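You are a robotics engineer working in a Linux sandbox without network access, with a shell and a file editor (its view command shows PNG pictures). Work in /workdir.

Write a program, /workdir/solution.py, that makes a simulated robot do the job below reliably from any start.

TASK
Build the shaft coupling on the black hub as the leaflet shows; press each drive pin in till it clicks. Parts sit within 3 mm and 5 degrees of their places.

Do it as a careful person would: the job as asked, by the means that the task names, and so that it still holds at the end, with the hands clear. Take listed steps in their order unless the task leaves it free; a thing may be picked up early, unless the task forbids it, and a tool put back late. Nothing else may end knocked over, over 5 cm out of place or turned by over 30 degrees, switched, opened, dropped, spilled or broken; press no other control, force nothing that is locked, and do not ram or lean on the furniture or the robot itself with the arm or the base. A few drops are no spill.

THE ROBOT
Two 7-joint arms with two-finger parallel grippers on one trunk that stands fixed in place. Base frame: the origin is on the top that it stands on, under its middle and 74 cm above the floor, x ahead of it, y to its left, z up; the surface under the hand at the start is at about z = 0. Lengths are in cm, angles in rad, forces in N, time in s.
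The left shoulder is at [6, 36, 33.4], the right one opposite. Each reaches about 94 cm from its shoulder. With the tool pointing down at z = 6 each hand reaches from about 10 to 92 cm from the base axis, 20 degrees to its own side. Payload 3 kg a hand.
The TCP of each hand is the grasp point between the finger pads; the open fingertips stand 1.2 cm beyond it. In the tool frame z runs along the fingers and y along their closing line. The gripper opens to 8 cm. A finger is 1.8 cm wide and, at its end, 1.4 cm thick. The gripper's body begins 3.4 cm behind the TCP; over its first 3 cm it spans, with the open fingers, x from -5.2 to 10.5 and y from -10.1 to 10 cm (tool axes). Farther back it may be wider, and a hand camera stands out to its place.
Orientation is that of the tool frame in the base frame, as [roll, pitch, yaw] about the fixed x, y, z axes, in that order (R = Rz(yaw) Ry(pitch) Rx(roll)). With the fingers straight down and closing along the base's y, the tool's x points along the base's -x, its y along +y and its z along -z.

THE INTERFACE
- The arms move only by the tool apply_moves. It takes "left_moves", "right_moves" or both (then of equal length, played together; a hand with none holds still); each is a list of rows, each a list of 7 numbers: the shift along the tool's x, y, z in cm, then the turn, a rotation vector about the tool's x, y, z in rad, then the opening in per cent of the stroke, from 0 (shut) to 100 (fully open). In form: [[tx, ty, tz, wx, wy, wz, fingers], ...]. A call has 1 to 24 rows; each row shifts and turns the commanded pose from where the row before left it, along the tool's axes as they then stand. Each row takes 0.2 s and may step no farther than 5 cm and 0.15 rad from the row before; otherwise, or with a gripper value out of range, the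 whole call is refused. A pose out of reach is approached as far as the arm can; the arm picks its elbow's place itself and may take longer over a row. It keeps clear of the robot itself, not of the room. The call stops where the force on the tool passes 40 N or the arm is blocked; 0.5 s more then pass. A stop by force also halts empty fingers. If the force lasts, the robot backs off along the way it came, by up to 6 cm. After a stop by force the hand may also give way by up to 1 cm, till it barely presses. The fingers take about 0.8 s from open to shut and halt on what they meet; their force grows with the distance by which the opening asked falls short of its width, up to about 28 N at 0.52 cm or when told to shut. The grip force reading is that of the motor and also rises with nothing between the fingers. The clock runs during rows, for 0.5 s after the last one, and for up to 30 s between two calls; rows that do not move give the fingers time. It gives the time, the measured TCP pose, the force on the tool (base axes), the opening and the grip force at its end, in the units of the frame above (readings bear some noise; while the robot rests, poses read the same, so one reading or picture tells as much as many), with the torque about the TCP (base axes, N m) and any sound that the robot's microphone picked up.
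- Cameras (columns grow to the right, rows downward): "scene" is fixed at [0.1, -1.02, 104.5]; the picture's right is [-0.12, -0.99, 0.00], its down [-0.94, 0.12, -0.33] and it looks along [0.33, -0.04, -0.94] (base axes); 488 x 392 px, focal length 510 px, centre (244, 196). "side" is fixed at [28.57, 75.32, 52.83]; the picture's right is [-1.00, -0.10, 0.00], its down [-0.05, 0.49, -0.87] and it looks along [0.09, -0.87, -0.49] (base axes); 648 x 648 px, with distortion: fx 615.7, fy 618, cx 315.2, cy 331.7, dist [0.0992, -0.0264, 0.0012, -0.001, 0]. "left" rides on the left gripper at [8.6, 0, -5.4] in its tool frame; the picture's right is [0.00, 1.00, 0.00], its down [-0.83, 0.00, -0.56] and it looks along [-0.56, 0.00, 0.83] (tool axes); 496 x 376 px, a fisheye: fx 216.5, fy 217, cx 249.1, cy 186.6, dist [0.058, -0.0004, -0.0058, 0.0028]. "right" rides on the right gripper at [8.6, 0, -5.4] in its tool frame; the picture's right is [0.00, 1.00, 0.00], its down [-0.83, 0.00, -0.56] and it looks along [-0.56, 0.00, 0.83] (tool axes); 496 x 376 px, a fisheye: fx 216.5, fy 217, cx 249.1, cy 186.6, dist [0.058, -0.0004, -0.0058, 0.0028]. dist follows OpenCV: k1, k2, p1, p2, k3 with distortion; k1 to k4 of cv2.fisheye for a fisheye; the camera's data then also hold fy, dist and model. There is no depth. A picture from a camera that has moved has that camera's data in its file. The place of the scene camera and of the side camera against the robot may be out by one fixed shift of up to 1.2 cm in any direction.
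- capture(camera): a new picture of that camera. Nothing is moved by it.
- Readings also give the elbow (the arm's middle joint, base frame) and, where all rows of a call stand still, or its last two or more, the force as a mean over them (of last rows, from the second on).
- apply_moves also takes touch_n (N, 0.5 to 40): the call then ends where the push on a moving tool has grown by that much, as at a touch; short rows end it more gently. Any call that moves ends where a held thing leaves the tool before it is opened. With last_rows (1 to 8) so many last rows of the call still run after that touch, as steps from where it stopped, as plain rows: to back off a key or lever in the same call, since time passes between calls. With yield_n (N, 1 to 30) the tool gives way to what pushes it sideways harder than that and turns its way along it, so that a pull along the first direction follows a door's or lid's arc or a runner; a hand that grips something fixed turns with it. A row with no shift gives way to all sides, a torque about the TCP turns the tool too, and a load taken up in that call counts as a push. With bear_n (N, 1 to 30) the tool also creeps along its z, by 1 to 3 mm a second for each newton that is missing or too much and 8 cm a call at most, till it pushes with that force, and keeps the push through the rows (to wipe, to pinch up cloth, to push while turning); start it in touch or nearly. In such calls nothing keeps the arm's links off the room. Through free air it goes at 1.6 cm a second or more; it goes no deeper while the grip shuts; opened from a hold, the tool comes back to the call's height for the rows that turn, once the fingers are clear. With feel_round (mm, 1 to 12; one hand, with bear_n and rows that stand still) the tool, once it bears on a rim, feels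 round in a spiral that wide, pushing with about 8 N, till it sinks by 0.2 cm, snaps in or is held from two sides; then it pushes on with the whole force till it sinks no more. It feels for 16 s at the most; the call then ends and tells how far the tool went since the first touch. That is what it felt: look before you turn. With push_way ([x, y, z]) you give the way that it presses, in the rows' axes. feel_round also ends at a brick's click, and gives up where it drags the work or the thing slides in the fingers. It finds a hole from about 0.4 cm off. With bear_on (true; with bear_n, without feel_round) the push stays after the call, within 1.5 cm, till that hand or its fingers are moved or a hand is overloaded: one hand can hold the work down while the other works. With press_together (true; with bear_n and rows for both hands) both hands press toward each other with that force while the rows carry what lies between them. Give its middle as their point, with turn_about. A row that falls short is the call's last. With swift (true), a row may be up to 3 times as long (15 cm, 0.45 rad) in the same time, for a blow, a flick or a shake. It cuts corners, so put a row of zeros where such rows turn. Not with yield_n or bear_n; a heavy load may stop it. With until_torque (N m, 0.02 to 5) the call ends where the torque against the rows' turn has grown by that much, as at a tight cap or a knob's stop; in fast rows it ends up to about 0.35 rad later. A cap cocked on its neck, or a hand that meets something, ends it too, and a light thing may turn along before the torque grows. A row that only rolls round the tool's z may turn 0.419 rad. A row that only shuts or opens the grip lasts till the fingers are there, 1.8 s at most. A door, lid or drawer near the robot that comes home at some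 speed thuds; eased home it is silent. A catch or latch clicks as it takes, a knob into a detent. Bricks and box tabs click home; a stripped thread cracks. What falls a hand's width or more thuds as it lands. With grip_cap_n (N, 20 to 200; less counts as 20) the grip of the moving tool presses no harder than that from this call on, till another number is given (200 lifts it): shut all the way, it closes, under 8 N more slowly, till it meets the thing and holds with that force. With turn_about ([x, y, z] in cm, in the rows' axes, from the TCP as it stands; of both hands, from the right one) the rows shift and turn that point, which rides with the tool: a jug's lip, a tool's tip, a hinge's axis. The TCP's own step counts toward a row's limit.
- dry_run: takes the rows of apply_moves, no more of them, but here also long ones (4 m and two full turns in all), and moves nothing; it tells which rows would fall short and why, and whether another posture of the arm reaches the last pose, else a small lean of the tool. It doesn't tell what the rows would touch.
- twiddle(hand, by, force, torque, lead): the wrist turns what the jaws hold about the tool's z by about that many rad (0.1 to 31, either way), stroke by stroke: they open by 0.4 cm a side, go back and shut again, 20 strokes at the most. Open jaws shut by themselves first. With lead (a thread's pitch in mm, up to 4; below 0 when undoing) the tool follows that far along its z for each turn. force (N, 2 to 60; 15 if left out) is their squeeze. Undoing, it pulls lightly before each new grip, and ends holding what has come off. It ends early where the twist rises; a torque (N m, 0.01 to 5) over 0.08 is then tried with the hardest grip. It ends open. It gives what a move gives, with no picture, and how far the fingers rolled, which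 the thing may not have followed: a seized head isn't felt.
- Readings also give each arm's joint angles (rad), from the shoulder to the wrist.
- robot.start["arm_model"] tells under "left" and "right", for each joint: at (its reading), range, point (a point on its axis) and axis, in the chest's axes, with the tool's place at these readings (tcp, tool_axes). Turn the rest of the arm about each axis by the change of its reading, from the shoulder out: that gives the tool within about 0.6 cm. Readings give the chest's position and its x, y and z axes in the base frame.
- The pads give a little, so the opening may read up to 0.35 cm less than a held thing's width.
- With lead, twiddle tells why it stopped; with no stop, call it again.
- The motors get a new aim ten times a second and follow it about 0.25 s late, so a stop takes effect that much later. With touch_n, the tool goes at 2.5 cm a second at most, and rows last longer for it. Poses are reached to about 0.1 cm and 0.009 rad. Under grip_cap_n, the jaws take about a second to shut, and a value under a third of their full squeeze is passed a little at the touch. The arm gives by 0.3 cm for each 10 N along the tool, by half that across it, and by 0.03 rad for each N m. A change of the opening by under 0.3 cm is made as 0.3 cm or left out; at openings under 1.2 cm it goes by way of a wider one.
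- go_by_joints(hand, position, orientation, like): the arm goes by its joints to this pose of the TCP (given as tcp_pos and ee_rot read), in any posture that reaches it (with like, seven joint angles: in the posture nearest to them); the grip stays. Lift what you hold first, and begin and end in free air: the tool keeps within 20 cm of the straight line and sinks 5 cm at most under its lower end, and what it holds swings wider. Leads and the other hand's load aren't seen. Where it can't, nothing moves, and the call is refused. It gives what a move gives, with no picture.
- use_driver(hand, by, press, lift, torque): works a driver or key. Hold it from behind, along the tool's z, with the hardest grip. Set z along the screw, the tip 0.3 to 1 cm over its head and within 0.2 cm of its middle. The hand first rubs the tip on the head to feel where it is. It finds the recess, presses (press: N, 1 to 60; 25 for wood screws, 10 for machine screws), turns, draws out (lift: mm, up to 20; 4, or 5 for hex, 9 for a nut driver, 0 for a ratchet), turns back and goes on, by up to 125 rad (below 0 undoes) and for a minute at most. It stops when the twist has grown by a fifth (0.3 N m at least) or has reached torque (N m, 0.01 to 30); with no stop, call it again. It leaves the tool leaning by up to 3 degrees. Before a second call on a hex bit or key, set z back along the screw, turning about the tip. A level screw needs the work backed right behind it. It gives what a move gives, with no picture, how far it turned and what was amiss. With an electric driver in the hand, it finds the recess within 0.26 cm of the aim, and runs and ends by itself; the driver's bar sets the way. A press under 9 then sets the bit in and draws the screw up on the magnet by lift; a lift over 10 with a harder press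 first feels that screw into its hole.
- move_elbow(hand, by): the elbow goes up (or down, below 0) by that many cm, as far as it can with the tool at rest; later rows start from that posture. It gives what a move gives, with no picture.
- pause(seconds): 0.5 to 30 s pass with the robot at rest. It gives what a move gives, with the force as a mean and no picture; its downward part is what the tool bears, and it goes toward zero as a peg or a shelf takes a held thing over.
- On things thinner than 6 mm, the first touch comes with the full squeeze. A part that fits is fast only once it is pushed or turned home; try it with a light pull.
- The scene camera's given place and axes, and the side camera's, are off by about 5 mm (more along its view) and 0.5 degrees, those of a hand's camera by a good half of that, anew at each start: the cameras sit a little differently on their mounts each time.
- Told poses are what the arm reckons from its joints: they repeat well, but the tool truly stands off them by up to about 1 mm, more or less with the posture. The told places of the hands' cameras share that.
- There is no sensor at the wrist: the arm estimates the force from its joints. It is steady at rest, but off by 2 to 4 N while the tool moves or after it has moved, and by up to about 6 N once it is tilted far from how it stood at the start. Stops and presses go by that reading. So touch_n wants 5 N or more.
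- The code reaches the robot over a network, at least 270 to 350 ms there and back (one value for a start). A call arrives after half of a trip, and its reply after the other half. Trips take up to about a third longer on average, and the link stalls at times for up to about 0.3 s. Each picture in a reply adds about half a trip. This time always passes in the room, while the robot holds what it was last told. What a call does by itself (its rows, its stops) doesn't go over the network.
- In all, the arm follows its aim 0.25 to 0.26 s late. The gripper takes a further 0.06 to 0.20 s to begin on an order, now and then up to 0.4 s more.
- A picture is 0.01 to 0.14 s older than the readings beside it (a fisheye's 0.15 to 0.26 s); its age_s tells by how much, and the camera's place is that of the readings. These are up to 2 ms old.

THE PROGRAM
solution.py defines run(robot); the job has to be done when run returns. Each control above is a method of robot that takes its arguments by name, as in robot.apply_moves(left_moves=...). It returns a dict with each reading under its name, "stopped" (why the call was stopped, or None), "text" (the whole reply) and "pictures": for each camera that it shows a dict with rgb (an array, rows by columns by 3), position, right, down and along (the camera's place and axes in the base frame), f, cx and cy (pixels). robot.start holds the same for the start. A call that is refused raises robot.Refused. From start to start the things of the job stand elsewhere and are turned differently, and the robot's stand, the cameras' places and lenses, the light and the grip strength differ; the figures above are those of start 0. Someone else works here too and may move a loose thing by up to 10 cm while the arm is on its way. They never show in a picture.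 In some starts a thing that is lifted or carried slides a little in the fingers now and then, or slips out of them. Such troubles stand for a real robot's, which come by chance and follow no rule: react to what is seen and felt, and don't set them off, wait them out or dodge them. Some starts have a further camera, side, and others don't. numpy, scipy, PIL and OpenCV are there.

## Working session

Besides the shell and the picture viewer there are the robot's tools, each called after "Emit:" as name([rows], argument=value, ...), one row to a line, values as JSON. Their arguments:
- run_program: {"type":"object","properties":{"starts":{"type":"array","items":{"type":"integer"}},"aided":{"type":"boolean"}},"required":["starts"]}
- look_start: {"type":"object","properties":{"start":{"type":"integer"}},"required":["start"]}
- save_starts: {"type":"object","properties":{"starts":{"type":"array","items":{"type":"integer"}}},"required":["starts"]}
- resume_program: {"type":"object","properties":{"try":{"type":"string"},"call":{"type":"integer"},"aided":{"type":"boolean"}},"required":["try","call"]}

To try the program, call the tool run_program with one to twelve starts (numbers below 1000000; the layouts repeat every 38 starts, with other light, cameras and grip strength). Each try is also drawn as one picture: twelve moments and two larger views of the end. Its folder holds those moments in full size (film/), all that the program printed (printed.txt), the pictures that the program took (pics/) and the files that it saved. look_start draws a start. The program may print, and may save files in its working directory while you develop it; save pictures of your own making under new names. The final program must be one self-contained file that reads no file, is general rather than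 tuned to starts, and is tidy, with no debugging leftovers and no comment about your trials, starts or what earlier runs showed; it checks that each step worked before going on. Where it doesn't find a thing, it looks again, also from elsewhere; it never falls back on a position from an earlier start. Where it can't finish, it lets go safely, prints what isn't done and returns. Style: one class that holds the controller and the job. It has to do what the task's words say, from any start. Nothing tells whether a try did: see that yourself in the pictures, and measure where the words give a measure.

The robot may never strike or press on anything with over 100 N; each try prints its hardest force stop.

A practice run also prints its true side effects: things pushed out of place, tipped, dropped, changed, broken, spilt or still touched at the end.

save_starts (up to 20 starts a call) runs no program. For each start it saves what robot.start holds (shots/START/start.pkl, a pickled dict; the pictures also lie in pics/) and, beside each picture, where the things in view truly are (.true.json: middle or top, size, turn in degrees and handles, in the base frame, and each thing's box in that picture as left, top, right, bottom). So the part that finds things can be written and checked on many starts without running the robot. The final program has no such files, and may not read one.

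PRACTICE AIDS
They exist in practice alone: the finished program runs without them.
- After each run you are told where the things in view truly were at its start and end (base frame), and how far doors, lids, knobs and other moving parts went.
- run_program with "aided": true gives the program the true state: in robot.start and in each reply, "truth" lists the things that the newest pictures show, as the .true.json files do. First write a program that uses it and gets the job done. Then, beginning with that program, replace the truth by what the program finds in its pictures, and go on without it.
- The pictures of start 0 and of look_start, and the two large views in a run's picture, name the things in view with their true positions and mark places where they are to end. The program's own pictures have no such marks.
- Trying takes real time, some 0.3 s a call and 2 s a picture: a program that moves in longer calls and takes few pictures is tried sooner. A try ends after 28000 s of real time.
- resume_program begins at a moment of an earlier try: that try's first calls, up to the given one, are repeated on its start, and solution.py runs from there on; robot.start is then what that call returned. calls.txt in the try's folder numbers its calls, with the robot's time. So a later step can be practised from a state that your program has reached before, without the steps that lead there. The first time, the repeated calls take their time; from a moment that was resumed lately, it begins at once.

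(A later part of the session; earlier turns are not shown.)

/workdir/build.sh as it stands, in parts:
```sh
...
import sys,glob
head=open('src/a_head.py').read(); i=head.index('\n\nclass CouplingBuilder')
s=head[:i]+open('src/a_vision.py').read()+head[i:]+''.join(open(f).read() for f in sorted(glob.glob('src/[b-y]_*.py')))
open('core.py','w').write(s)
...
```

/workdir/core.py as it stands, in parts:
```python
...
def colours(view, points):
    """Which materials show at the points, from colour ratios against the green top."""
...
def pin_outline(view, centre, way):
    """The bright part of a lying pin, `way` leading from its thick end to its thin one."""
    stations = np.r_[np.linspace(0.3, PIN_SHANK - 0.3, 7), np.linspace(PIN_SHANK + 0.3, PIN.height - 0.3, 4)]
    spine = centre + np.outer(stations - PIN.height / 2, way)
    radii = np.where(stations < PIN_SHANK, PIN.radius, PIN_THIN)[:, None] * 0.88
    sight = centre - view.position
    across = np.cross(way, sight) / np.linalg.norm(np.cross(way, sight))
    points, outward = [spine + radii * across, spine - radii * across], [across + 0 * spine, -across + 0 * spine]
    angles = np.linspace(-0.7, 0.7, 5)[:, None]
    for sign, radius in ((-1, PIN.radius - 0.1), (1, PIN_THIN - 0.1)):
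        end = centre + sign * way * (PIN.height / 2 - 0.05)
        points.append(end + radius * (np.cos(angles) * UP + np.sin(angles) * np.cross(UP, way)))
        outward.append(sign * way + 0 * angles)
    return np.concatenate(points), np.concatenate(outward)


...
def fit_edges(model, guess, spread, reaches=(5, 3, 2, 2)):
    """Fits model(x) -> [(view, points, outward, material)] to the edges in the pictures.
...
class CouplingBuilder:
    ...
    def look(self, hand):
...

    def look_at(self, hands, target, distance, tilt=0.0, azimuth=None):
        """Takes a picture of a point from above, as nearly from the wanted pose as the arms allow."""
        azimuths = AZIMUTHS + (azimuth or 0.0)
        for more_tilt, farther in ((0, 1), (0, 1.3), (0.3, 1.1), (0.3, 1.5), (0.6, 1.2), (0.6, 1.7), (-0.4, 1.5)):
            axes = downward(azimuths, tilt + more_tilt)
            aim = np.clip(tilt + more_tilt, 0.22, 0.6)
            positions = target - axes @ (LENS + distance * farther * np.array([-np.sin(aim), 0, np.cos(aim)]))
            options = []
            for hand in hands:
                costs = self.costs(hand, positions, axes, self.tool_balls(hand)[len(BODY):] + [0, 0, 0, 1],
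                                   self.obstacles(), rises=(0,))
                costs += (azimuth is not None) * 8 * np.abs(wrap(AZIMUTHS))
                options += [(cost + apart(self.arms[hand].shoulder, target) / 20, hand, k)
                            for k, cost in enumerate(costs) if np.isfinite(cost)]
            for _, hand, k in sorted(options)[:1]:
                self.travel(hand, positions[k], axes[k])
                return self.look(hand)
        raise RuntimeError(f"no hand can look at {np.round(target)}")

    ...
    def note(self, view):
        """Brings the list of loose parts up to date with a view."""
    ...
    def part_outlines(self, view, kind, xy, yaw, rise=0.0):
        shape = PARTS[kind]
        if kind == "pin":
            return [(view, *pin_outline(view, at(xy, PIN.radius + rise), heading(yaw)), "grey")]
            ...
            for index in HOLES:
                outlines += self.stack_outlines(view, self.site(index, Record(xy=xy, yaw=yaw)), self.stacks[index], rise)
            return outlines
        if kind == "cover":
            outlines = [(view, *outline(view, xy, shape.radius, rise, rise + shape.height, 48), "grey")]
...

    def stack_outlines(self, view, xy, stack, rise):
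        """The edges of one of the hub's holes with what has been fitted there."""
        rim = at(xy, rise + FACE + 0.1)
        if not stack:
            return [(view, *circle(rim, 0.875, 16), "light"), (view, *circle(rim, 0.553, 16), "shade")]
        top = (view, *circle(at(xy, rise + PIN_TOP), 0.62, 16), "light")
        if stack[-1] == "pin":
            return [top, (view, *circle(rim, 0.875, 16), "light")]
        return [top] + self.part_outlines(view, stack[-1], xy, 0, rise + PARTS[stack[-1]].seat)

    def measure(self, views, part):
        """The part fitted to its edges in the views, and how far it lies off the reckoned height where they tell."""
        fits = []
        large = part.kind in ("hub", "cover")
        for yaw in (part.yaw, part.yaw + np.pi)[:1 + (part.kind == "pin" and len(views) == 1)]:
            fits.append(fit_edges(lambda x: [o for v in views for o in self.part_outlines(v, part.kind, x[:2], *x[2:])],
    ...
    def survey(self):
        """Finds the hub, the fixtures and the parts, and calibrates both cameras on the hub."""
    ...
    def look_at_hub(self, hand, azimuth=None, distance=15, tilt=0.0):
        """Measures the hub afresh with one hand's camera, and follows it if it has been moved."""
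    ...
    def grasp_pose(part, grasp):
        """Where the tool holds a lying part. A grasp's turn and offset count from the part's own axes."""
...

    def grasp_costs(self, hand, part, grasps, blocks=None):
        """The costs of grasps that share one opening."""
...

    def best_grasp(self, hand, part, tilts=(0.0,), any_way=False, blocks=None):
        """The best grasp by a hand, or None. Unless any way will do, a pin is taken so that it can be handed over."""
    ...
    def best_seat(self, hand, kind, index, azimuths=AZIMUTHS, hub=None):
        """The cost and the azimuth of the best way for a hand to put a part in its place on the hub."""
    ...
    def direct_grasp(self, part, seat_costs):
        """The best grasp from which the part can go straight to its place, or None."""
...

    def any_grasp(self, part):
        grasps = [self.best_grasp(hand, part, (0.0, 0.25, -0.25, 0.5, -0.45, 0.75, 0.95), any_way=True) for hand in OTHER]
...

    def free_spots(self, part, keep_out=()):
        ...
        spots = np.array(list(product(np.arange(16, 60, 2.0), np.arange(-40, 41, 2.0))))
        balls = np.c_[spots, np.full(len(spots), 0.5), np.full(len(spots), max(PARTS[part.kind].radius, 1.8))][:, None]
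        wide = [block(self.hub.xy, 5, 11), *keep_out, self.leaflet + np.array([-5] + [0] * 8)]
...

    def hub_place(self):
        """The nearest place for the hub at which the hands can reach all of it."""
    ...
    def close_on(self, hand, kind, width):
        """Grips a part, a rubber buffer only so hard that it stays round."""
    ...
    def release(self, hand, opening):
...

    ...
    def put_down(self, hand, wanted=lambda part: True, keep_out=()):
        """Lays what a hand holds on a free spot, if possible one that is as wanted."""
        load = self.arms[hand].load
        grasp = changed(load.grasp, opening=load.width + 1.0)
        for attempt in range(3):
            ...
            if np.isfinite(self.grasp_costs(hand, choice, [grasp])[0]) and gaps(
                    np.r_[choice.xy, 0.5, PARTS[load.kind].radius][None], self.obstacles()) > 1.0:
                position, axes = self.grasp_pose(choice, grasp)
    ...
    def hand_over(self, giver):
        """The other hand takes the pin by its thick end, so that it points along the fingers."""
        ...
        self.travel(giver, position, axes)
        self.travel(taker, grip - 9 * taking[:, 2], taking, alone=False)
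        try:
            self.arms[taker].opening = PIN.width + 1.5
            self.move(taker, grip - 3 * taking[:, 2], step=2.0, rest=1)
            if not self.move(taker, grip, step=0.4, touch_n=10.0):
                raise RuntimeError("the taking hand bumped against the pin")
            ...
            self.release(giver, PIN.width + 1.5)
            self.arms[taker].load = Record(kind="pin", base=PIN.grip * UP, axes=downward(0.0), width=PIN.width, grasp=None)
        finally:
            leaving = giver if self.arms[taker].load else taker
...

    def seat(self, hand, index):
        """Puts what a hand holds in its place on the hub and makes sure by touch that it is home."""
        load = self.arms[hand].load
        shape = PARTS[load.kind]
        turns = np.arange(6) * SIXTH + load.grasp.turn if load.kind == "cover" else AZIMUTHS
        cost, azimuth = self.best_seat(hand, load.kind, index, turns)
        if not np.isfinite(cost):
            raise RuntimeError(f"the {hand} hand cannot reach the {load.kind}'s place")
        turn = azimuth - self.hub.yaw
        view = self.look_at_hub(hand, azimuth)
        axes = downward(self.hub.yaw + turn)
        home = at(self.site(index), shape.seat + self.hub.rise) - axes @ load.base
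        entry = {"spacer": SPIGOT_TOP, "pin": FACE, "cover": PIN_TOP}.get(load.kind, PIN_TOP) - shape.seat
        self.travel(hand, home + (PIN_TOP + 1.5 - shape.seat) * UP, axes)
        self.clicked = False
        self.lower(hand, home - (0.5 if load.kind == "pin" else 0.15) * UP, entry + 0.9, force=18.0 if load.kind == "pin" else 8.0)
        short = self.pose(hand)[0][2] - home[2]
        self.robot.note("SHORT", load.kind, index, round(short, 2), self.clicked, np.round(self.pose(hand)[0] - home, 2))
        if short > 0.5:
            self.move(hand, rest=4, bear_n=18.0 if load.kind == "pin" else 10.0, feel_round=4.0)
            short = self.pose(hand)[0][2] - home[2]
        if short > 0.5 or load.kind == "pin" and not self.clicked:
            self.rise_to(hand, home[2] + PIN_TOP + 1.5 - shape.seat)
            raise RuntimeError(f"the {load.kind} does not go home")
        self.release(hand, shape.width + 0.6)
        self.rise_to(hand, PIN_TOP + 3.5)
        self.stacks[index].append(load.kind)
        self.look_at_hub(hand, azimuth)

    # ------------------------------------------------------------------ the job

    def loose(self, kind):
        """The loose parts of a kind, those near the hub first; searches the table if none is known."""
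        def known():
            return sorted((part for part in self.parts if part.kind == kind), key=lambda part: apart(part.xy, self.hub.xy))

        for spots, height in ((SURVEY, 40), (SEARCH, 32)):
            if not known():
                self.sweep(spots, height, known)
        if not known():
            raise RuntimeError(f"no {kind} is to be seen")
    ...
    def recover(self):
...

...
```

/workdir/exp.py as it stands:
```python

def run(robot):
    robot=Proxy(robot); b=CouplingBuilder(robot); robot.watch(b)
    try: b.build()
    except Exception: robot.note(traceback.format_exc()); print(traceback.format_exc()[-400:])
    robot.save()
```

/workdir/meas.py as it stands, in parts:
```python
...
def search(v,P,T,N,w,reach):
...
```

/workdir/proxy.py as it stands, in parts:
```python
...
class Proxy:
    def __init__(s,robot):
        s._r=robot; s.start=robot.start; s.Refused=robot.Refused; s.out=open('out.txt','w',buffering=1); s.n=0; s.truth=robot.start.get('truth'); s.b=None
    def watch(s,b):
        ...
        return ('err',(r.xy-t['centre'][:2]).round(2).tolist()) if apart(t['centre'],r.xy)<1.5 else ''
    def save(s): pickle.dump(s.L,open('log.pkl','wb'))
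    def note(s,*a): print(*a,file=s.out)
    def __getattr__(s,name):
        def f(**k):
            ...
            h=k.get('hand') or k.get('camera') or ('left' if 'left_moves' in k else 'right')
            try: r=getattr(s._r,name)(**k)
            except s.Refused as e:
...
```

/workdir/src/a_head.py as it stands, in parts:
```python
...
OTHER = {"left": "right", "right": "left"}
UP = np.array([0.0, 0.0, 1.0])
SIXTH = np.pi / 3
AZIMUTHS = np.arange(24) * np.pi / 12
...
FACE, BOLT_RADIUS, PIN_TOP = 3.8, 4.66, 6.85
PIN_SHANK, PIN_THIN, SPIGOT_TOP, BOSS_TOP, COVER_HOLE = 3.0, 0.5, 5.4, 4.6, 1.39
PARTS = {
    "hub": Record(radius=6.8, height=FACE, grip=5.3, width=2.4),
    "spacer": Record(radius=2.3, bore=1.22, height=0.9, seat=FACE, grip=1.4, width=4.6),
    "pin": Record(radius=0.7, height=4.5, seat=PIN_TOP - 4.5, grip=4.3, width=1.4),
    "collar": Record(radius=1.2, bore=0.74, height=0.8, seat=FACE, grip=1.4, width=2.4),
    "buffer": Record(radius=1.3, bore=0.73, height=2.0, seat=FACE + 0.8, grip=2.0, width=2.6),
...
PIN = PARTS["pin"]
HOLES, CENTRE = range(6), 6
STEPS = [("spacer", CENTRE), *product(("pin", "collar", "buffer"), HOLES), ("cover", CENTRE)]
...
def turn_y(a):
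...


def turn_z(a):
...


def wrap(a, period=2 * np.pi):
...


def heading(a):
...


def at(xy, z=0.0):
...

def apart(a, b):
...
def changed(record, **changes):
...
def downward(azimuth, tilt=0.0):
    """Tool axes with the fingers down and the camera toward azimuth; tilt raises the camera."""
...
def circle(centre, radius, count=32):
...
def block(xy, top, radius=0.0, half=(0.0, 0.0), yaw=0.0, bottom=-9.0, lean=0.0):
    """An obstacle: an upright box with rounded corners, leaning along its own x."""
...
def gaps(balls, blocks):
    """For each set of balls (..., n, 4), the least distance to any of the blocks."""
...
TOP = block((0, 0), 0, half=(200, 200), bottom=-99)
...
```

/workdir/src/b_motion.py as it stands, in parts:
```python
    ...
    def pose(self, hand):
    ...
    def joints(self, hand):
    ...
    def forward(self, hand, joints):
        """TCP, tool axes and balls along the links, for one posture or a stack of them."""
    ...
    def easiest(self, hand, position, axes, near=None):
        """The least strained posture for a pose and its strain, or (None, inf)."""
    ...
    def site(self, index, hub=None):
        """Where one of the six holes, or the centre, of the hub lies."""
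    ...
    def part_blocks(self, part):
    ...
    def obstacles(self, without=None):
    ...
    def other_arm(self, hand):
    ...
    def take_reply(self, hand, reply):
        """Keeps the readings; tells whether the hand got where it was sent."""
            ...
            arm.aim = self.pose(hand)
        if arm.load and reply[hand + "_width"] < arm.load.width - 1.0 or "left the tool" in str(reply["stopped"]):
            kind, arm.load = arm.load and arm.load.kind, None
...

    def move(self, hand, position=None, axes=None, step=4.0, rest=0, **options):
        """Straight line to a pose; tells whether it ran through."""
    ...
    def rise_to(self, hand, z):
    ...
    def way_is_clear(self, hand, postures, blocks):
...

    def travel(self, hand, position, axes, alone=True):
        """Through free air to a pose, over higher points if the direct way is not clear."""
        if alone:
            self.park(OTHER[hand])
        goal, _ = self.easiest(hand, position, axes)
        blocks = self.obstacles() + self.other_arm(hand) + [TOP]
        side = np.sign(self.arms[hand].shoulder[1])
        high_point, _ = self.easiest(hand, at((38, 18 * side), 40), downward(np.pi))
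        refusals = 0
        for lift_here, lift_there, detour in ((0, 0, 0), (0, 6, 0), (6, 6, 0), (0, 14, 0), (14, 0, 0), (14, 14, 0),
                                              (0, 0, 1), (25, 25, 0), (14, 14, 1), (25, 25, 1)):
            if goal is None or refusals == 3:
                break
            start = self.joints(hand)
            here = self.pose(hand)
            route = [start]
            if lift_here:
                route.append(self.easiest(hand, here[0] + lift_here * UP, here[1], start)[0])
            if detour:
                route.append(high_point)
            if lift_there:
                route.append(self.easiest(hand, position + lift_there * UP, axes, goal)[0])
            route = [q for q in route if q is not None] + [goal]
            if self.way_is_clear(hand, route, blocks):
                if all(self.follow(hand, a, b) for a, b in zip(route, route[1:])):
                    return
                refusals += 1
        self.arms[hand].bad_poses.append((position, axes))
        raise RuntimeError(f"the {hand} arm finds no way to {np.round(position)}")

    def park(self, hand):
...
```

View /workdir/v/a.png

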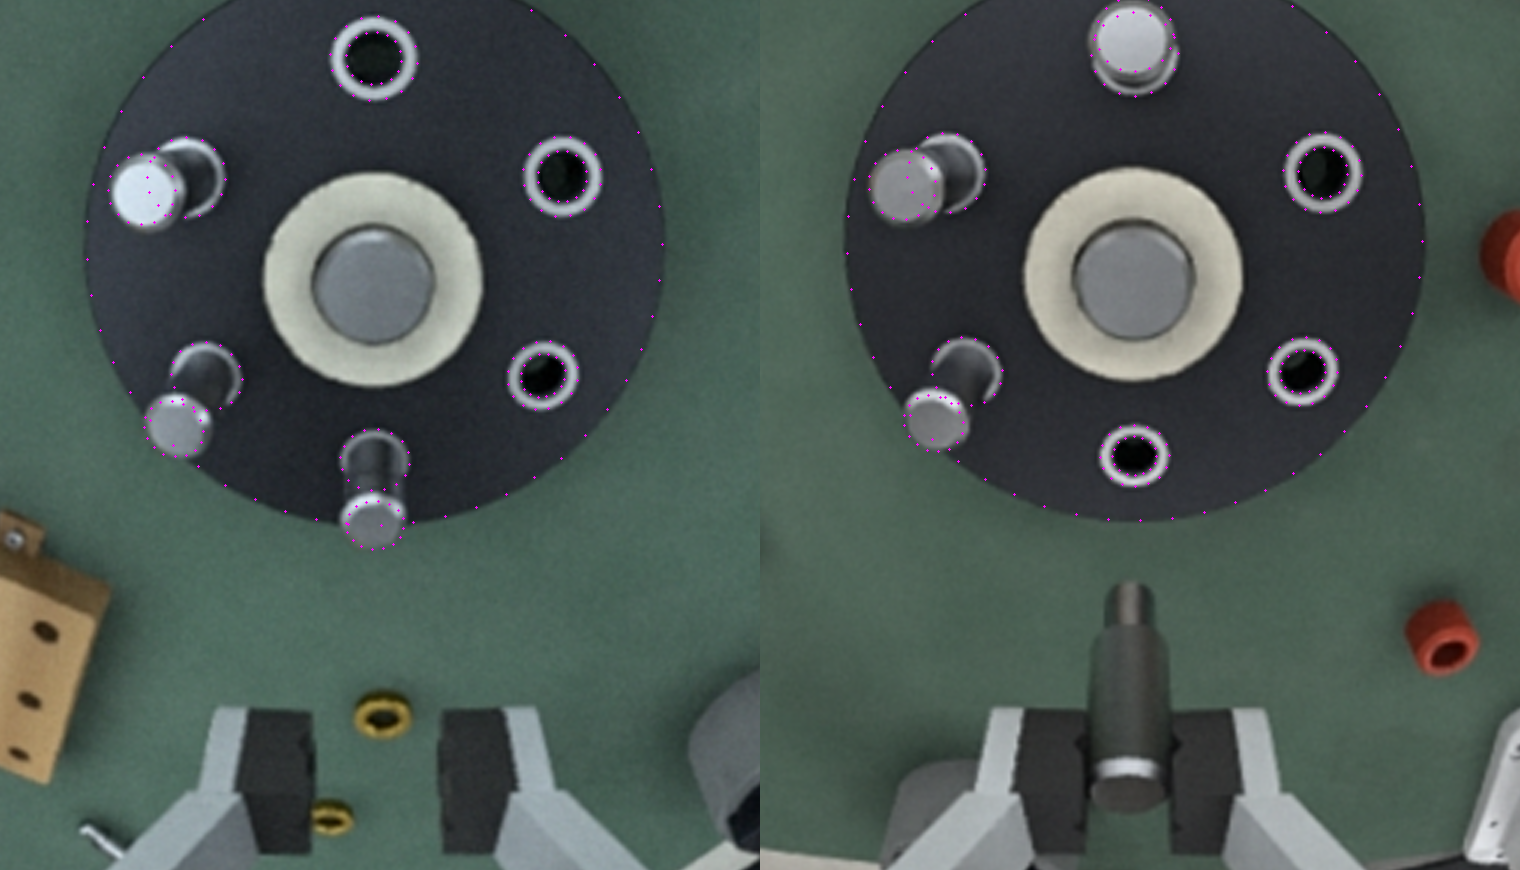

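```bash
cd /workdir; cat > ed.py <<'EOF'
def sub(f,a,b,cnt=1):
    p='/workdir/src/'+f; s=open(p).read(); assert a in s,(f,a[:60]); open(p,'w').write(s.replace(a,b) if cnt==0 else s.replace(a,b,cnt))
def fn(f,name,new):
    import re
    p='/workdir/src/'+f; s=open(p).read(); m=re.search(r'^( *)(@staticmethod\n *)?def '+name+r'\(',s,re.M); assert m,name
    ind=m.group(1); e=re.compile(r'\n+(?= {0,%d}[^ \n])'%len(ind)).search(s,s.index(':\n',m.end()))
    j=e.start() if e else len(s.rstrip('\n'))
    open(p,'w').write(s[:m.start()]+new.strip('\n')+s[j:] if new.strip() else s[:m.start()].rstrip('\n')+s[j:])
EOF
python3 - <<'EOF'
from ed import *
fn('b_motion.py','follow','''
    def follow(self, hand, start, goal):
        """One leg by the joints. A leg that the robot refuses is halved, or if short, made in a straight line."""
        position, axes, _ = self.forward(hand, goal)
        try:
            reply = self.robot.go_by_joints(hand=hand, position=position.tolist(), like=goal.tolist(),
                                            orientation=Rotation.from_matrix(axes).as_euler("xyz").tolist())
        except self.robot.Refused:
            if np.abs(goal - start).max() > 0.6 or np.linalg.norm(position - self.pose(hand)[0]) > 14:
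                self.follow(hand, start, (start + goal) / 2)
                self.follow(hand, (start + goal) / 2, goal)
                return
            arrived = self.move(hand, position, axes, step=2.5)
        else:
            self.arms[hand].aim = position, axes
            arrived = self.take_reply(hand, reply)
        if not arrived:
            raise RuntimeError(f"the {hand} arm was stopped on its way: {self.reading['stopped']}")
''')
''
fn('b_motion.py','travel','''
    def travel(self, hand, position, axes, alone=True):
        """Through free air to a pose, over higher points if the direct way is not clear."""
        arm = self.arms[hand]
        if alone:
            self.park(OTHER[hand])
        start, here = self.joints(hand), self.pose(hand)
        goal, _ = self.easiest(hand, position, axes)
        blocks = self.obstacles() + self.other_arm(hand) + [TOP]
        high_point, _ = self.easiest(hand, at((38, arm.shoulder[1] / 2), 40), downward(np.pi))
        arm.bad_poses.append((position, axes))
        for lift_here, lift_there, detour in ((0, 0, 0), (0, 6, 0), (6, 6, 0), (0, 14, 0), (14, 0, 0), (14, 14, 0),
                                              (0, 0, 1), (25, 25, 0), (14, 14, 1), (25, 25, 1)) * (goal is not None):
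            route = [start]
            if lift_here:
                route.append(self.easiest(hand, here[0] + lift_here * UP, here[1], start)[0])
            if detour:
                route.append(high_point)
            if lift_there:
                route.append(self.easiest(hand, position + lift_there * UP, axes, goal)[0])
            route = [q for q in route if q is not None] + [goal]
            if self.way_is_clear(hand, route, blocks):
                for a, b in zip(route, route[1:]):
                    self.follow(hand, a, b)
                arm.bad_poses.pop()
                return
        raise RuntimeError(f"the {hand} arm finds no way to {np.round(position)}")
''')
sub('a_vision.py','''    spine = centre + np.outer''','''    spine = centre + 0.12 * UP + np.outer''')
fn('c_see.py','stack_outlines','''
    def stack_outlines(self, view, xy, stack, rise):
        """The edges of one of the hub's holes with what has been fitted there."""
        rim = at(xy, rise + FACE + 0.1)
        if not stack:
            return [(view, *circle(rim, 0.875, 16), "light"), (view, *circle(rim, 0.553, 16), "shade")]
        top = (view, *circle(at(xy, rise + PIN_TOP - 0.08), PIN.radius - 0.03, 16), "light")
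        near_side = heading(np.arctan2(*(view.position - rim)[1::-1]) + np.linspace(-1.6, 1.6, 10))
        if stack[-1] == "buffer":
            return self.part_outlines(view, "buffer", xy, 0, rise + PARTS["buffer"].seat)
        if stack[-1] == "collar":
            collar = PARTS["collar"]
            return [top, (view, at(xy, rise + FACE + collar.height) + (collar.radius - 0.03) * near_side, near_side, "collar")]
        return [top, (view, rim + 0.875 * near_side, near_side, "light")]
''')
sub('c_see.py','''            return outlines
        if kind == "cover":''','''            return outlines + self.part_outlines(view, "spacer", xy, 0, rise + FACE)[:len(self.stacks[CENTRE])]
        if kind == "cover":''')
sub('c_see.py','''            aim = np.clip(tilt + more_tilt, 0.22, 0.6)
''','''            aim = 0.0 if "cover" in held else np.clip(tilt + more_tilt, 0.22, 0.6)
''')
sub('c_see.py','''        azimuths = AZIMUTHS + (azimuth or 0.0)
''','''        azimuths = AZIMUTHS + (azimuth or 0.0)
        held = [self.arms[hand].load.kind for hand in hands if self.arms[hand].load]
''')
open('/workdir/src/c_see.py','a').write('''
    def measure_load(self, view):
        """How the part in a hand sits against where it is thought to be, in its own axes: shift, turn and fit."""
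        load = self.arms[view.hand].load
        base, axes = view.tool[0] + view.tool[1] @ load.base, view.tool[1] @ load.axes
        own = changed(view.bare, position=axes.T @ (view.position - base), axes=axes.T @ view.axes)
        x, fit = fit_edges(lambda x: self.part_outlines(own, load.kind, x[:2], x[3], x[2]), np.zeros(4),
                           [0.1, 0.1, 0.2, 0.03], (8, 5, 3, 2))
        return x[:3], x[3], fit

    def shows_fitted(self, view, kind, index):
        """Whether the view shows the top of a part where it is once fitted."""
        shape = PARTS[kind]
        radius = {"pin": 0.3, "cover": 2.75}.get(kind) or (shape.radius + shape.bore) / 2
        top = at(self.site(index), self.hub.rise + shape.seat + shape.height)
        seen = colours(view, circle(top, radius)[0])
        found = getattr(seen, kind, seen.pale)
        return found.sum() / max(seen.shown.sum(), 1)
''')
i=open('/workdir/src/f_handle.py').read()
fn('f_handle.py','pick','''
    def grip(self, part, grasp):
        """From above a part down around it and shut."""
        hand = grasp.hand
        position, axes = self.grasp_pose(part, grasp)
        position += np.clip(part.rise, -0.05, 0.15) * UP
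        self.arms[hand].opening = grasp.opening
        if not self.lower(hand, position, 0.5, axes=axes, step=0.25) and self.pose(hand)[0][2] > position[2] + 0.3:
            raise RuntimeError(f"the fingers met something beside the {part.kind}")
        self.close_on(hand, part.kind, grasp.width)

    def pick(self, part, grasp):
        """Checks from two places that a part lies still, grips it and lifts it. False if it lay otherwise."""
        hand, yaw = grasp.hand, part.yaw
        first = self.look_at([hand], at(part.xy, 0.8), 13 + 2 * PARTS[part.kind].radius, azimuth=yaw + grasp.turn)
        self.note(first)
        if (not any(part is known for known in self.parts) or abs(wrap(part.yaw - yaw)) > 1
                or np.isinf(self.grasp_costs(hand, part, [grasp])[0])):
            return False
        position, axes = self.grasp_pose(part, grasp)
        self.travel(hand, position + 5.5 * UP, axes)
        second = self.look(hand)
        again = self.measure([second], part)
        if again.fit < 0.3 or apart(again.xy, part.xy) > 0.4:
            self.note(second)
            return False
        vars(part).update(vars(self.measure([first, second], part)))
        self.grip(part, grasp)
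        position, axes = self.pose(hand)
        base, turned = at(part.xy, part.rise), turn_z(part.yaw)
        base -= axes[:, 1] * (axes[:, 1] @ (base - position))
        if part.kind == "pin":
            base, turned = base + turned @ [PIN.height / 2, 0, PIN.radius], turned @ turn_y(-np.pi / 2)
        self.arms[hand].load = Record(kind=part.kind, base=axes.T @ (base - position), axes=axes.T @ turned, grasp=grasp)
        self.parts = [known for known in self.parts if known is not part]
        self.rise_to(hand, position[2] + 7)
        return True
''')
fn('f_handle.py','lower','''
    def lower(self, hand, position, slow_for, axes=None, force=10.0, step=0.18):
        """Down to a position under force guard, slowly at the end; tells whether it got there untouched."""
        return (self.move(hand, position + slow_for * UP, axes, step=0.5, touch_n=10.0)
                and self.move(hand, position, step=step, touch_n=force))
''')
sub('f_handle.py','load.width + 1.0','load.grasp.width + 1.0')
sub('b_motion.py','arm.load.width','arm.load.grasp.width')
sub('f_handle.py','''            self.arms[taker].load = Record(kind="pin", base=PIN.grip * UP, axes=downward(0.0), width=PIN.width, grasp=None)
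''','''            slanted = Record(hand=taker, turn=0.0, tilt=1.0, width=PIN.width, offset=np.array([-1.4, 0, 2.8]))
            self.arms[taker].load = Record(kind="pin", base=PIN.grip * UP, axes=downward(0.0), grasp=slanted)
''')
sub('f_handle.py','''            self.arms[taker].opening = PIN.width + 1.5
            self.move(taker, grip - 3 * taking[:, 2], step=2.0, rest=1)
            if not self.move(taker, grip, step=0.4, touch_n=10.0):''','''            self.arms[taker].opening = PIN.width + 1.5
            if not self.move(taker, grip, step=0.45, touch_n=10.0):''')
sub('f_handle.py','grip - 9 * taking[:, 2], taking','grip - 7 * taking[:, 2], taking')
fn('f_handle.py','seat','''
    def seat(self, hand, index):
        """Puts what a hand holds in its place on the hub and makes sure by touch and sight that it is home."""
        load = self.arms[hand].load
        kind, shape = load.kind, PARTS[load.kind]
        turns = np.arange(6) * SIXTH + load.grasp.turn if kind == "cover" else AZIMUTHS
        cost, azimuth = self.best_seat(hand, kind, index, turns)
        if np.isinf(cost):
            raise RuntimeError(f"the {hand} hand cannot reach the {kind}'s place")
        turn = azimuth - self.hub.yaw
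        view = self.look_at_hub(hand, azimuth, 17 if kind == "cover" else 15)
        if kind != "pin":
            shift, twist, fit = self.measure_load(view)
            self.robot.note("INHAND", kind, np.round(load.base, 2), np.round(load.axes @ shift, 2), round(twist, 3), round(fit, 2))
            if kind == "cover":
                load.base, turn = load.base + load.axes @ shift, turn - twist
        axes = downward(self.hub.yaw + turn)
        home = at(self.site(index), shape.seat + self.hub.rise) - axes @ load.base
        clear = home + (PIN_TOP + 1.5 - shape.seat) * UP
        entry = {"spacer": SPIGOT_TOP, "pin": FACE}.get(kind, PIN_TOP) - shape.seat
        self.travel(hand, clear, axes)
        self.clicked = False
        self.lower(hand, home + (0.6 if kind == "pin" else -0.2) * UP, entry + (0 if kind == "pin" else 0.7), force=8.0)
        short = self.pose(hand)[0][2] - home[2]
        self.robot.note("SHORT", kind, index, self.clicked, np.round(self.pose(hand)[0] - home, 2))
        if short > (0.9 if kind == "pin" else 0.4):
            self.move(hand, rest=4, bear_n=12.0, feel_round=4.0)
        if kind == "pin" and self.pose(hand)[0][2] - home[2] < 0.9:
            self.move(hand, at(self.arms[hand].aim[0], home[2] - 0.9), step=0.13, touch_n=30.0)
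        short = self.pose(hand)[0][2] - home[2]
        if not (self.clicked if kind == "pin" else short < 0.4):
            self.rise_to(hand, clear[2])
            raise RuntimeError(f"the {kind} does not go home")
        self.release(hand, shape.width + 0.6)
        self.rise_to(hand, PIN_TOP + 3.5 + 3 * (kind == "cover"))
        self.stacks[index].append(kind)
        if kind == "cover":
            view = self.look_at([hand], at(self.hub.xy, FACE), 18, azimuth=azimuth)
        else:
            view = self.look_at_hub(hand, azimuth)
        self.robot.note("SHOWS", kind, index, round(short, 2), [[round(self.shows_fitted(view, k, i), 1) for i in range(7) if (k, i) in STEPS] for k in PARTS if k != "hub"])
''')
fn('g_job.py','fit','''
    def set_aside(self, parts, wanted=lambda part: True, keep_out=()):
        """One try at laying the first of the parts that a hand can get at on a free spot."""
        for part in parts:
            grasp = self.any_grasp(part)
            if grasp:
                if self.pick(part, grasp):
                    self.put_down(grasp.hand, wanted, keep_out)
                return
        raise RuntimeError(f"no hand can get at the {parts[0].kind}")

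    def place_hub(self):
        """One try at bringing the hub where the hands reach all of it; tells whether it is there."""
        goal = self.hub_place()
        if apart(goal, self.hub.xy) < 1:
            return True
        way = [block(xy, FACE, PARTS["hub"].radius + 1.5) for xy in np.linspace(self.hub.xy, goal, 5)]
        in_the_way = [part for part in self.parts if gaps(np.r_[part.xy, 1, self.span(part)][None], way) < 0]
        if in_the_way:
            self.set_aside(in_the_way, keep_out=[block(goal, FACE, 11)] + way)
            return False
        grasp = self.any_grasp(self.hub, self.obstacles(self.hub) + self.part_blocks(self.hub)[:1])
        if not grasp:
            return True
        hand = grasp.hand
        self.look_at_hub(hand, self.hub.yaw + grasp.turn)
        position, axes = self.grasp_pose(self.hub, grasp)
        self.travel(hand, position + 5.5 * UP, axes)
        self.grip(self.hub, grasp)
        position, by = self.arms[hand].aim[0], at(goal - self.hub.xy)
        try:
            for waypoint in (position + 0.6 * UP, position + 0.6 * UP + by, position + by):
                self.move(hand, waypoint, step=0.4)
        finally:
            self.hub.xy = self.hub.xy + (self.pose(hand)[0] - position)[:2]
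            self.release(hand, grasp.opening)
        self.rise_to(hand, 11)
        self.look_at_hub(hand, self.hub.yaw + grasp.turn)
        return False

    def fit(self, kind, index):
        """One try at fitting a part; tells whether it is fitted. A part that lies badly is only laid better."""
        seat_costs = {hand: self.best_seat(hand, kind, index)[0] for hand in OTHER}
        parts = self.loose(kind)
        for part in parts:
            grasp = self.direct_grasp(part, seat_costs)
            if grasp:
                if self.pick(part, grasp):
                    self.seat(self.hand_over(grasp.hand) if kind == "pin" else grasp.hand, index)
                return kind in self.stacks[index]
        self.set_aside(parts, lambda laid: self.direct_grasp(laid, seat_costs))
        return False
''')
fn('g_job.py','build','''
    def persist(self, step, *arguments):
        for _ in range(10):
            try:
                if step(*arguments):
                    return
            except RuntimeError as trouble:
                print(trouble)
                self.robot.note("TROUBLE", trouble)
                self.recover()
        raise RuntimeError("gave up after ten tries")

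    def build(self):
        if not self.hub:
            self.survey()
        self.persist(self.place_hub)
        for kind, index in STEPS:
            if kind not in self.stacks[index]:
                self.persist(self.fit, kind, index)
        for hand in OTHER:
            self.park(hand)
''')
fn('e_plan.py','any_grasp','''
    def any_grasp(self, part, blocks=None):
        for tilts in ((0.0, 0.25, -0.25), (0.5, -0.45, 0.75, 0.95)):
            grasps = list(filter(None, (self.best_grasp(hand, part, tilts, True, blocks) for hand in OTHER)))
            if grasps:
                return min(grasps, key=lambda grasp: grasp.cost)
        return None

    @staticmethod
    def span(part):
        """How far a lying part reaches from its middle."""
        return PIN.height / 2 if part.kind == "pin" else PARTS[part.kind].radius
''')
sub('e_plan.py','max(PARTS[part.kind].radius, 1.8)','self.span(part)')
sub('f_handle.py','PARTS[load.kind].radius][None]','self.span(choice)][None]')
sub('a_head.py','grip=5.3','grip=5.45')
s=open('/workdir/proxy.py').read()
s=s.replace("            try: r=getattr(s._r,name)(**k)","            t0=time.time()\n            try: r=getattr(s._r,name)(**k)").replace("            s.n+=1;","            s.wall[name]=s.wall.get(name,0)+time.time()-t0; s.n+=1;").replace("s.b=None","s.b=None; s.wall={}; s.t0=time.time()")
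s=s.replace("def save(s): ","def save(s): s.note('WALL',s.wall,time.time()-s.t0,time.process_time(),time.ctime(s.t0)); ")
open('/workdir/proxy.py','w').write(s)
EOF
./build.sh proxy.py exp.py; python3 -c "import core"; grep -n "def " core.py | wc -l
```

```text
101
```

Emit:
run_program(starts=[0,3,9], aided=true)

```text
start 0: the program ran to its end; ended at 594 s after 280 calls; force stops 0; side effects: none; picture: runs/013_start0/film.png
truly, at the start (base frame, cm): driving hub middle [27.9, -8.6, 2.7], turned 179.0 degrees; brass collar middle [58.8, 23.9, 0.4], turned -175.0 degrees; rubber buffer middle [33.0, -21.9, 1.0], turned 19.0 degrees; brass collar middle [18.8, 7.5, 0.4], turned -16.0 degrees; rubber buffer middle [49.8, -15.9, 1.0], turned -127.0 degrees; brass collar middle [44.7, -28.4, 0.4], turned 44.0 degrees; rubber buffer middle [28.2, -20.0, 1.0], turned -169.0 degrees; brass collar middle [44.2, 10.5, 0.4], turned -134.0 degrees; rubber buffer middle [13.5, -20.5, 1.0], turned -105.0 degrees; brass collar middle [42.5, 28.2, 0.4], turned 177.0 degrees; rubber buffer middle [23.1, -28.8, 1.0], turned 177.0 degrees; brass collar middle [17.1, 16.1, 0.4], turned 65.0 degrees; rubber buffer middle [37.7, -18.9, 1.0], turned 92.0 degrees; nylon spacer middle [51.7, -5.0, 0.5], turned 2.0 degrees; driven hub middle [38.9, -42.5, 2.3], turned -101.0 degrees; drive pin middle [41.8, -2.5, 0.7], turned -170.0 degrees
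truly, at the end (base frame, cm): driving hub middle [27.9, -8.6, 2.7], turned 179.0 degrees; brass collar middle [58.8, 23.9, 0.4], turned -175.0 degrees; rubber buffer middle [33.0, -21.9, 1.0], turned 19.0 degrees; brass collar middle [18.8, 7.5, 0.4], turned -16.0 degrees; rubber buffer middle [49.8, -15.9, 1.0], turned -127.0 degrees; brass collar middle [44.7, -28.4, 0.4], turned 44.0 degrees; rubber buffer middle [28.2, -20.0, 1.0], turned -169.0 degrees; brass collar middle [44.2, 10.5, 0.4], turned -134.0 degrees; rubber buffer middle [13.5, -20.5, 1.0], turned -105.0 degrees; brass collar middle [42.5, 28.2, 0.4], turned 177.0 degrees; rubber buffer middle [23.1, -28.8, 1.0], turned 177.0 degrees; brass collar middle [17.1, 16.1, 0.4], turned 65.0 degrees; rubber buffer middle [37.7, -18.9, 1.0], turned 92.0 degrees; nylon spacer middle [27.9, -8.6, 4.3], turned 0.0 degrees; driven hub middle [38.9, -42.5, 2.3], turned -101.0 degrees; drive pin middle [30.4, -4.6, 4.6], turned 92.0 degrees
the pin does not go home
the pin does not go home
the right arm finds no way to [26. 31.  9.]
the right arm finds no way to [22. 24.  9.]
the right arm finds no way to [27. 31.  9.]
the left arm finds no way to [64. 23.  7.]
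the left arm finds no way to [64. 23.  7.]
the left arm finds no way to [64. 23.  7.]
no hand can get at the pin
no hand can get at the pin
no hand can get at the pin
no hand can get at the pin
no hand can get at the pin
no hand can get at the pin
no hand can get at the pin
Traceback (most recent call last):
  File "solution.py", line 1227, in run
    try: b.build()
         ~~~~~~~^^
  File "solution.py", line 1171, in build
    self.persist(self.fit, kind, index)
    ~~~~~~~~~~~~^^^^^^^^^^^^^^^^^^^^^^^
  File "solution.py", line 1163, in persist
    raise RuntimeError("gave up after ten tries")
RuntimeError: gave up after ten tries

start 3: the program ran to its end; ended at 708 s after 348 calls; force stops 0; side effects: none; picture: runs/013_start3/film.png
truly, at the start (base frame, cm): driving hub middle [14.8, 1.9, 2.7], turned -167.0 degrees; brass collar middle [26.4, 5.3, 0.4], turned 146.0 degrees; rubber buffer middle [23.0, 14.9, 1.0], turned -174.0 degrees; brass collar middle [22.9, 24.0, 0.4], turned 43.0 degrees; rubber buffer middle [45.3, -22.0, 1.0], turned 10.0 degrees; brass collar middle [48.4, 25.1, 0.4], turned -17.0 degrees; rubber buffer middle [28.8, -3.1, 1.0], turned 85.0 degrees; brass collar middle [53.1, 10.6, 0.4], turned -104.0 degrees; rubber buffer middle [49.2, -14.7, 1.0], turned 71.0 degrees; brass collar middle [30.1, 34.3, 0.4], turned -14.0 degrees; rubber buffer middle [36.7, -10.4, 1.0], turned -148.0 degrees; brass collar middle [28.1, 14.7, 0.4], turned -76.0 degrees; rubber buffer middle [25.3, -20.3, 1.0], turned -97.0 degrees; nylon spacer middle [45.1, -4.9, 0.5], turned 88.0 degrees; driven hub middle [28.8, -37.3, 2.3], turned 179.0 degrees; drive pin middle [36.2, 38.1, 0.7], turned 143.0 degrees
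truly, at the end (base frame, cm): driving hub middle [20.6, 2.2, 2.7], turned -171.0 degrees; brass collar middle [37.9, 0.0, 0.4], turned 147.0 degrees; rubber buffer middle [23.0, 14.9, 1.0], turned -174.0 degrees; brass collar middle [22.9, 24.0, 0.4], turned 43.0 degrees; rubber buffer middle [45.3, -22.0, 1.0], turned 10.0 degrees; brass collar middle [48.4, 25.1, 0.4], turned -17.0 degrees; rubber buffer middle [42.0, 6.0, 1.0], turned -156.0 degrees; brass collar middle [53.1, 10.6, 0.4], turned -104.0 degrees; rubber buffer middle [49.2, -14.7, 1.0], turned 71.0 degrees; brass collar middle [30.1, 34.3, 0.4], turned -14.0 degrees; rubber buffer middle [36.7, -10.4, 1.0], turned -148.0 degrees; brass collar middle [28.1, 14.7, 0.4], turned -76.0 degrees; rubber buffer middle [25.3, -20.3, 1.0], turned -97.0 degrees; nylon spacer middle [20.7, 2.2, 4.3], turned 142.0 degrees; driven hub middle [28.8, -37.3, 2.3], turned 179.0 degrees; drive pin middle [22.4, 6.6, 4.6], turned 70.0 degrees
the pin slipped out of the left hand
the left arm falls short of its goal
the left arm falls short of its goal
the left arm finds no way to [22. 29.  9.]
the left arm finds no way to [22. 28.  9.]
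the left arm finds no way to [21. 27.  9.]
the left arm finds no way to [20. 26.  9.]
the left arm finds no way to [18. 30.  7.]
no hand can get at the pin
no hand can get at the pin
no hand can get at the pin
no hand can get at the pin
no hand can get at the pin
no hand can get at the pin
no hand can get at the pin
no hand can get at the pin
no hand can get at the pin
no hand can get at the pin
Traceback (most recent call last):
  File "solution.py", line 1227, in run
    try: b.build()
         ~~~~~~~^^
  File "solution.py", line 1171, in build
    self.persist(self.fit, kind, index)
    ~~~~~~~~~~~~^^^^^^^^^^^^^^^^^^^^^^^
  File "solution.py", line 1163, in persist
    raise RuntimeError("gave up after ten tries")
RuntimeError: gave up after ten tries

start 9: the program ran to its end; ended at 1062 s after 460 calls; force stops 0; side effects: pc pin2 is still touched; picture: runs/013_start9/film.png
truly, at the start (base frame, cm): driving hub middle [16.6, 19.1, 2.7], turned 114.0 degrees; brass collar middle [21.5, -1.9, 0.4], turned -170.0 degrees; rubber buffer middle [24.6, -19.1, 1.0], turned 10.0 degrees; brass collar middle [42.7, -9.0, 0.4], turned -53.0 degrees; rubber buffer middle [13.4, -11.4, 1.0], turned 51.0 degrees; brass collar middle [28.5, -1.3, 0.4], turned -13.0 degrees; rubber buffer middle [39.5, -4.1, 1.0], turned 154.0 degrees; brass collar middle [44.8, -2.7, 0.4], turned 9.0 degrees; rubber buffer middle [10.1, -18.3, 1.0], turned -156.0 degrees; brass collar middle [56.7, 36.6, 0.4], turned -127.0 degrees; rubber buffer middle [24.3, -29.8, 1.0], turned -178.0 degrees; brass collar middle [50.9, 6.3, 0.4], turned 26.0 degrees; rubber buffer middle [33.7, -5.1, 1.0], turned 160.0 degrees; nylon spacer middle [50.9, -7.6, 0.5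], turned -157.0 degrees; driven hub middle [43.2, -20.4, 2.3], turned 12.0 degrees; drive pin middle [38.2, 2.8, 0.7], turned 152.0 degrees
truly, at the end (base frame, cm): driving hub middle [18.0, 14.8, 2.7], turned 118.0 degrees; brass collar middle [21.5, -1.9, 0.4], turned -170.0 degrees; rubber buffer middle [24.6, -19.1, 1.0], turned 10.0 degrees; brass collar middle [42.7, -9.0, 0.4], turned -53.0 degrees; rubber buffer middle [13.4, -11.4, 1.0], turned 51.0 degrees; brass collar middle [28.5, -1.3, 0.4], turned -13.0 degrees; rubber buffer middle [39.5, -4.1, 1.0], turned 154.0 degrees; brass collar middle [44.8, -2.7, 0.4], turned 9.0 degrees; rubber buffer middle [10.1, -18.3, 1.0], turned -156.0 degrees; brass collar middle [56.7, 36.6, 0.4], turned -127.0 degrees; rubber buffer middle [24.3, -29.8, 1.0], turned -178.0 degrees; brass collar middle [50.9, 6.3, 0.4], turned 26.0 degrees; rubber buffer middle [33.7, -5.1, 1.0], turned 160.0 degrees; nylon spacer middle [17.9, 14.9, 4.3], turned -150.0 degrees; driven hub middle [43.2, -20.4, 2.3], turned 12.0 degrees; drive pin middle [20.4, 18.8, 4.6], turned 158.0 degrees
the spacer does not go home
the pin does not go home
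the pin does not go home
the pin does not go home
the pin does not go home
the pin does not go home
the pin does not go home
the pin does not go home
the right arm falls short of its goal
 in move
    if not self.take_reply(hand, self.robot.apply_moves(**{hand + "_moves": rows[first:first + 24]}, **options)):
           ~~~~~~~~~~~~~~~^^^^^^^^^^^^^^^^^^^^^^^^^^^^^^^^^^^^^^^^^^^^^^^^^^^^^^^^^^^^^^^^^^^^^^^^^^^^^^^^^^^^^^
  File "solution.py", line 449, in take_reply
    raise RuntimeError(f"the {hand} arm falls short of its goal")
RuntimeError: the right arm falls short of its goal
```

```bash
cd /workdir; grep -h WALL runs/013*/out.txt; cat > sh.sh <<'EOF'
#!/bin/bash
# sh.sh run from to : compact log lines between call numbers
awk -v a=$2 -v b=$3 '{ if ($1 ~ /^[0-9]+$/) n=$1; if (n>=a && n<=b) print }' runs/$1/out.txt | sed -e 's/stopped in row \([0-9]*\) ([a-z ]*): the force on the tool changed.*/TOUCH@\1/' -e 's#persist/##; s#fit/##; s#/move##; s#look_at_hub/look_at#hub#; s#travel/follow#go#; s#set_fingers#f#; s#, #,#g; s/it found no way there; nothing moved//' | cut -c1-${4:-190}
EOF
chmod +x sh.sh; grep -n -B3 -A2 "SHORT" runs/013_start0/out.txt | sed -e 's#persist/fit/##' | cut -c1-230 | sed -n 8,36p
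```

```text
WALL {'apply_moves': 342.53642439842224, 'go_by_joints': 389.14083075523376, 'capture': 112.08702969551086} 885.3575885295868 34.444377031 Fri Dec 25 02:46:14 2026
WALL {'apply_moves': 434.76548743247986, 'go_by_joints': 415.6863338947296, 'capture': 119.69978475570679} 1029.1318447589874 42.485758148 Fri Dec 25 02:46:21 2026
WALL {'apply_moves': 678.7061817646027, 'go_by_joints': 681.2035646438599, 'capture': 139.02431321144104} 1559.227843761444 41.043835072 Fri Dec 25 02:46:22 2026
107-82 177.8 seat/travel/follow r [32.46, -8.61, 12.69] F [0.2, -0.5, -2.6] w 1.3 28.0 [ 0.8 -0.1  0.   2.8  0.   0.4  0.8] 
108-83 180.2 seat/lower/move r [32.51, -8.53, 8.79] F [0.7, 0.9, -0.4] w 1.3 28.5 
109-84 182.7 seat/lower/move r [32.49, -8.49, 8.09] F [-0.5, 1.1, -1.4] w 1.3 28.2 stopped in row 8 (right hand): the force on the tool changed by as much as was asked; the commanded pose now lies on the row's line, as far along a
110:SHORT pin 0 False [-0.01  0.08  1.38]
111-85 189.8 seat/move r [32.9, -8.61, 7.06] F [0.2, 0.5, 1.2] w 1.3 27.9 the right tool went since the first touch: [0.39, -0.09, -1.03] stopped in row 5 (right hand): it sank and bears again, or is held from two sides; the comma
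112-86 192.7 seat/move r [32.96, -8.57, 6.65] F [-3.8, -5.9, 23.2] w 1.3 28.2 
--
146-115 253.7 seat/travel/follow l [32.59, -8.56, 12.57] F [0.3, -0.9, 1.2] w 1.3 27.9 [ 1.1  0.3 -0.   2.3  0.   0.5  1. ] 
147-116 256.2 seat/lower/move l [32.6, -8.63, 8.65] F [1.1, -0.5, 2.1] w 1.3 28.3 
148-117 258.8 seat/lower/move l [32.68, -8.66, 7.4] F [3.4, -0.3, 4.3] w 1.3 27.9 
149:SHORT pin 0 False [ 0.06 -0.04  0.79]
150-118 262.1 seat/move l [32.77, -8.71, 6.62] F [0.1, 2.6, 19.4] w 1.3 28.5 heard: snap 
151-119 264.2 seat/release/set_fingers/move l [32.78, -8.69, 6.61] F [0.5, -0.3, 0.6] w 2.02 0.0 
--
178-141 307.5 seat/travel/follow r [30.24, -4.53, 12.71] F [0.7, -0.1, -0.5] w 1.3 28.7 [ 0.9 -0.   0.   2.7  0.   0.4 -0.6] <ve pin [ 0.07 -0.06  2.11] 0>
179-142 309.9 seat/lower/move r [30.25, -4.47, 8.71] F [-1.2, -0.2, 1.8] w 1.3 28.0 <ve pin [0.13 0.05 2.11] 0>
180-143 312.6 seat/lower/move r [30.33, -4.51, 7.46] F [1.5, -1.7, 2.7] w 1.3 28.4 <ve pin [0.09 0.04 2.16] 0>
181:SHORT pin 1 False [ 0.07 -0.    0.78]
182-144 315.8 seat/move r [30.36, -4.47, 6.63] F [-0.2, -4.3, 21.1] w 1.3 27.8 heard: snap <ve pin [ 0.14 -0.04  2.03] 1>
183-145 317.9 seat/release/set_fingers/move r [30.35, -4.48, 6.63] F [0.2, -1.1, 0.0] w 1.99 0.1 
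--
209-166 358.9 seat/travel/follow l [25.71, -4.4, 12.6] F [1.0, 0.1, 0.4] w 1.3 27.8 [ 1.1  0.1  0.   2.6 -0.   0.5 -3.1] 
210-167 361.3 seat/lower/move l [25.71, -4.4, 8.68] F [-0.6, -0.3, 3.1] w 1.3 28.1 
211-168 364.0 seat/lower/move l [25.64, -4.42, 7.31] F [0.3, 0.4, 4.4] w 1.3 28.2 
212:SHORT pin 2 False [-0.04 -0.01  0.71]
213-169 367.2 seat/move l [25.74, -4.57, 6.7] F [-2.0, 3.6, 24.6] w 1.3 28.5 
214-170 368.7 seat/rise_to/move l [25.63, -4.32, 12.65] F [-1.4, -0.8, 0.6] w 1.3 28.1 
--
247-199 429.4 seat/travel/follow r [25.53, -4.42, 12.63] F [-0.3, -0.6, 0.5] w 1.32 27.9 [ 1.  -0.1  0.1  2.8  0.   0.4 -1.1] 
```

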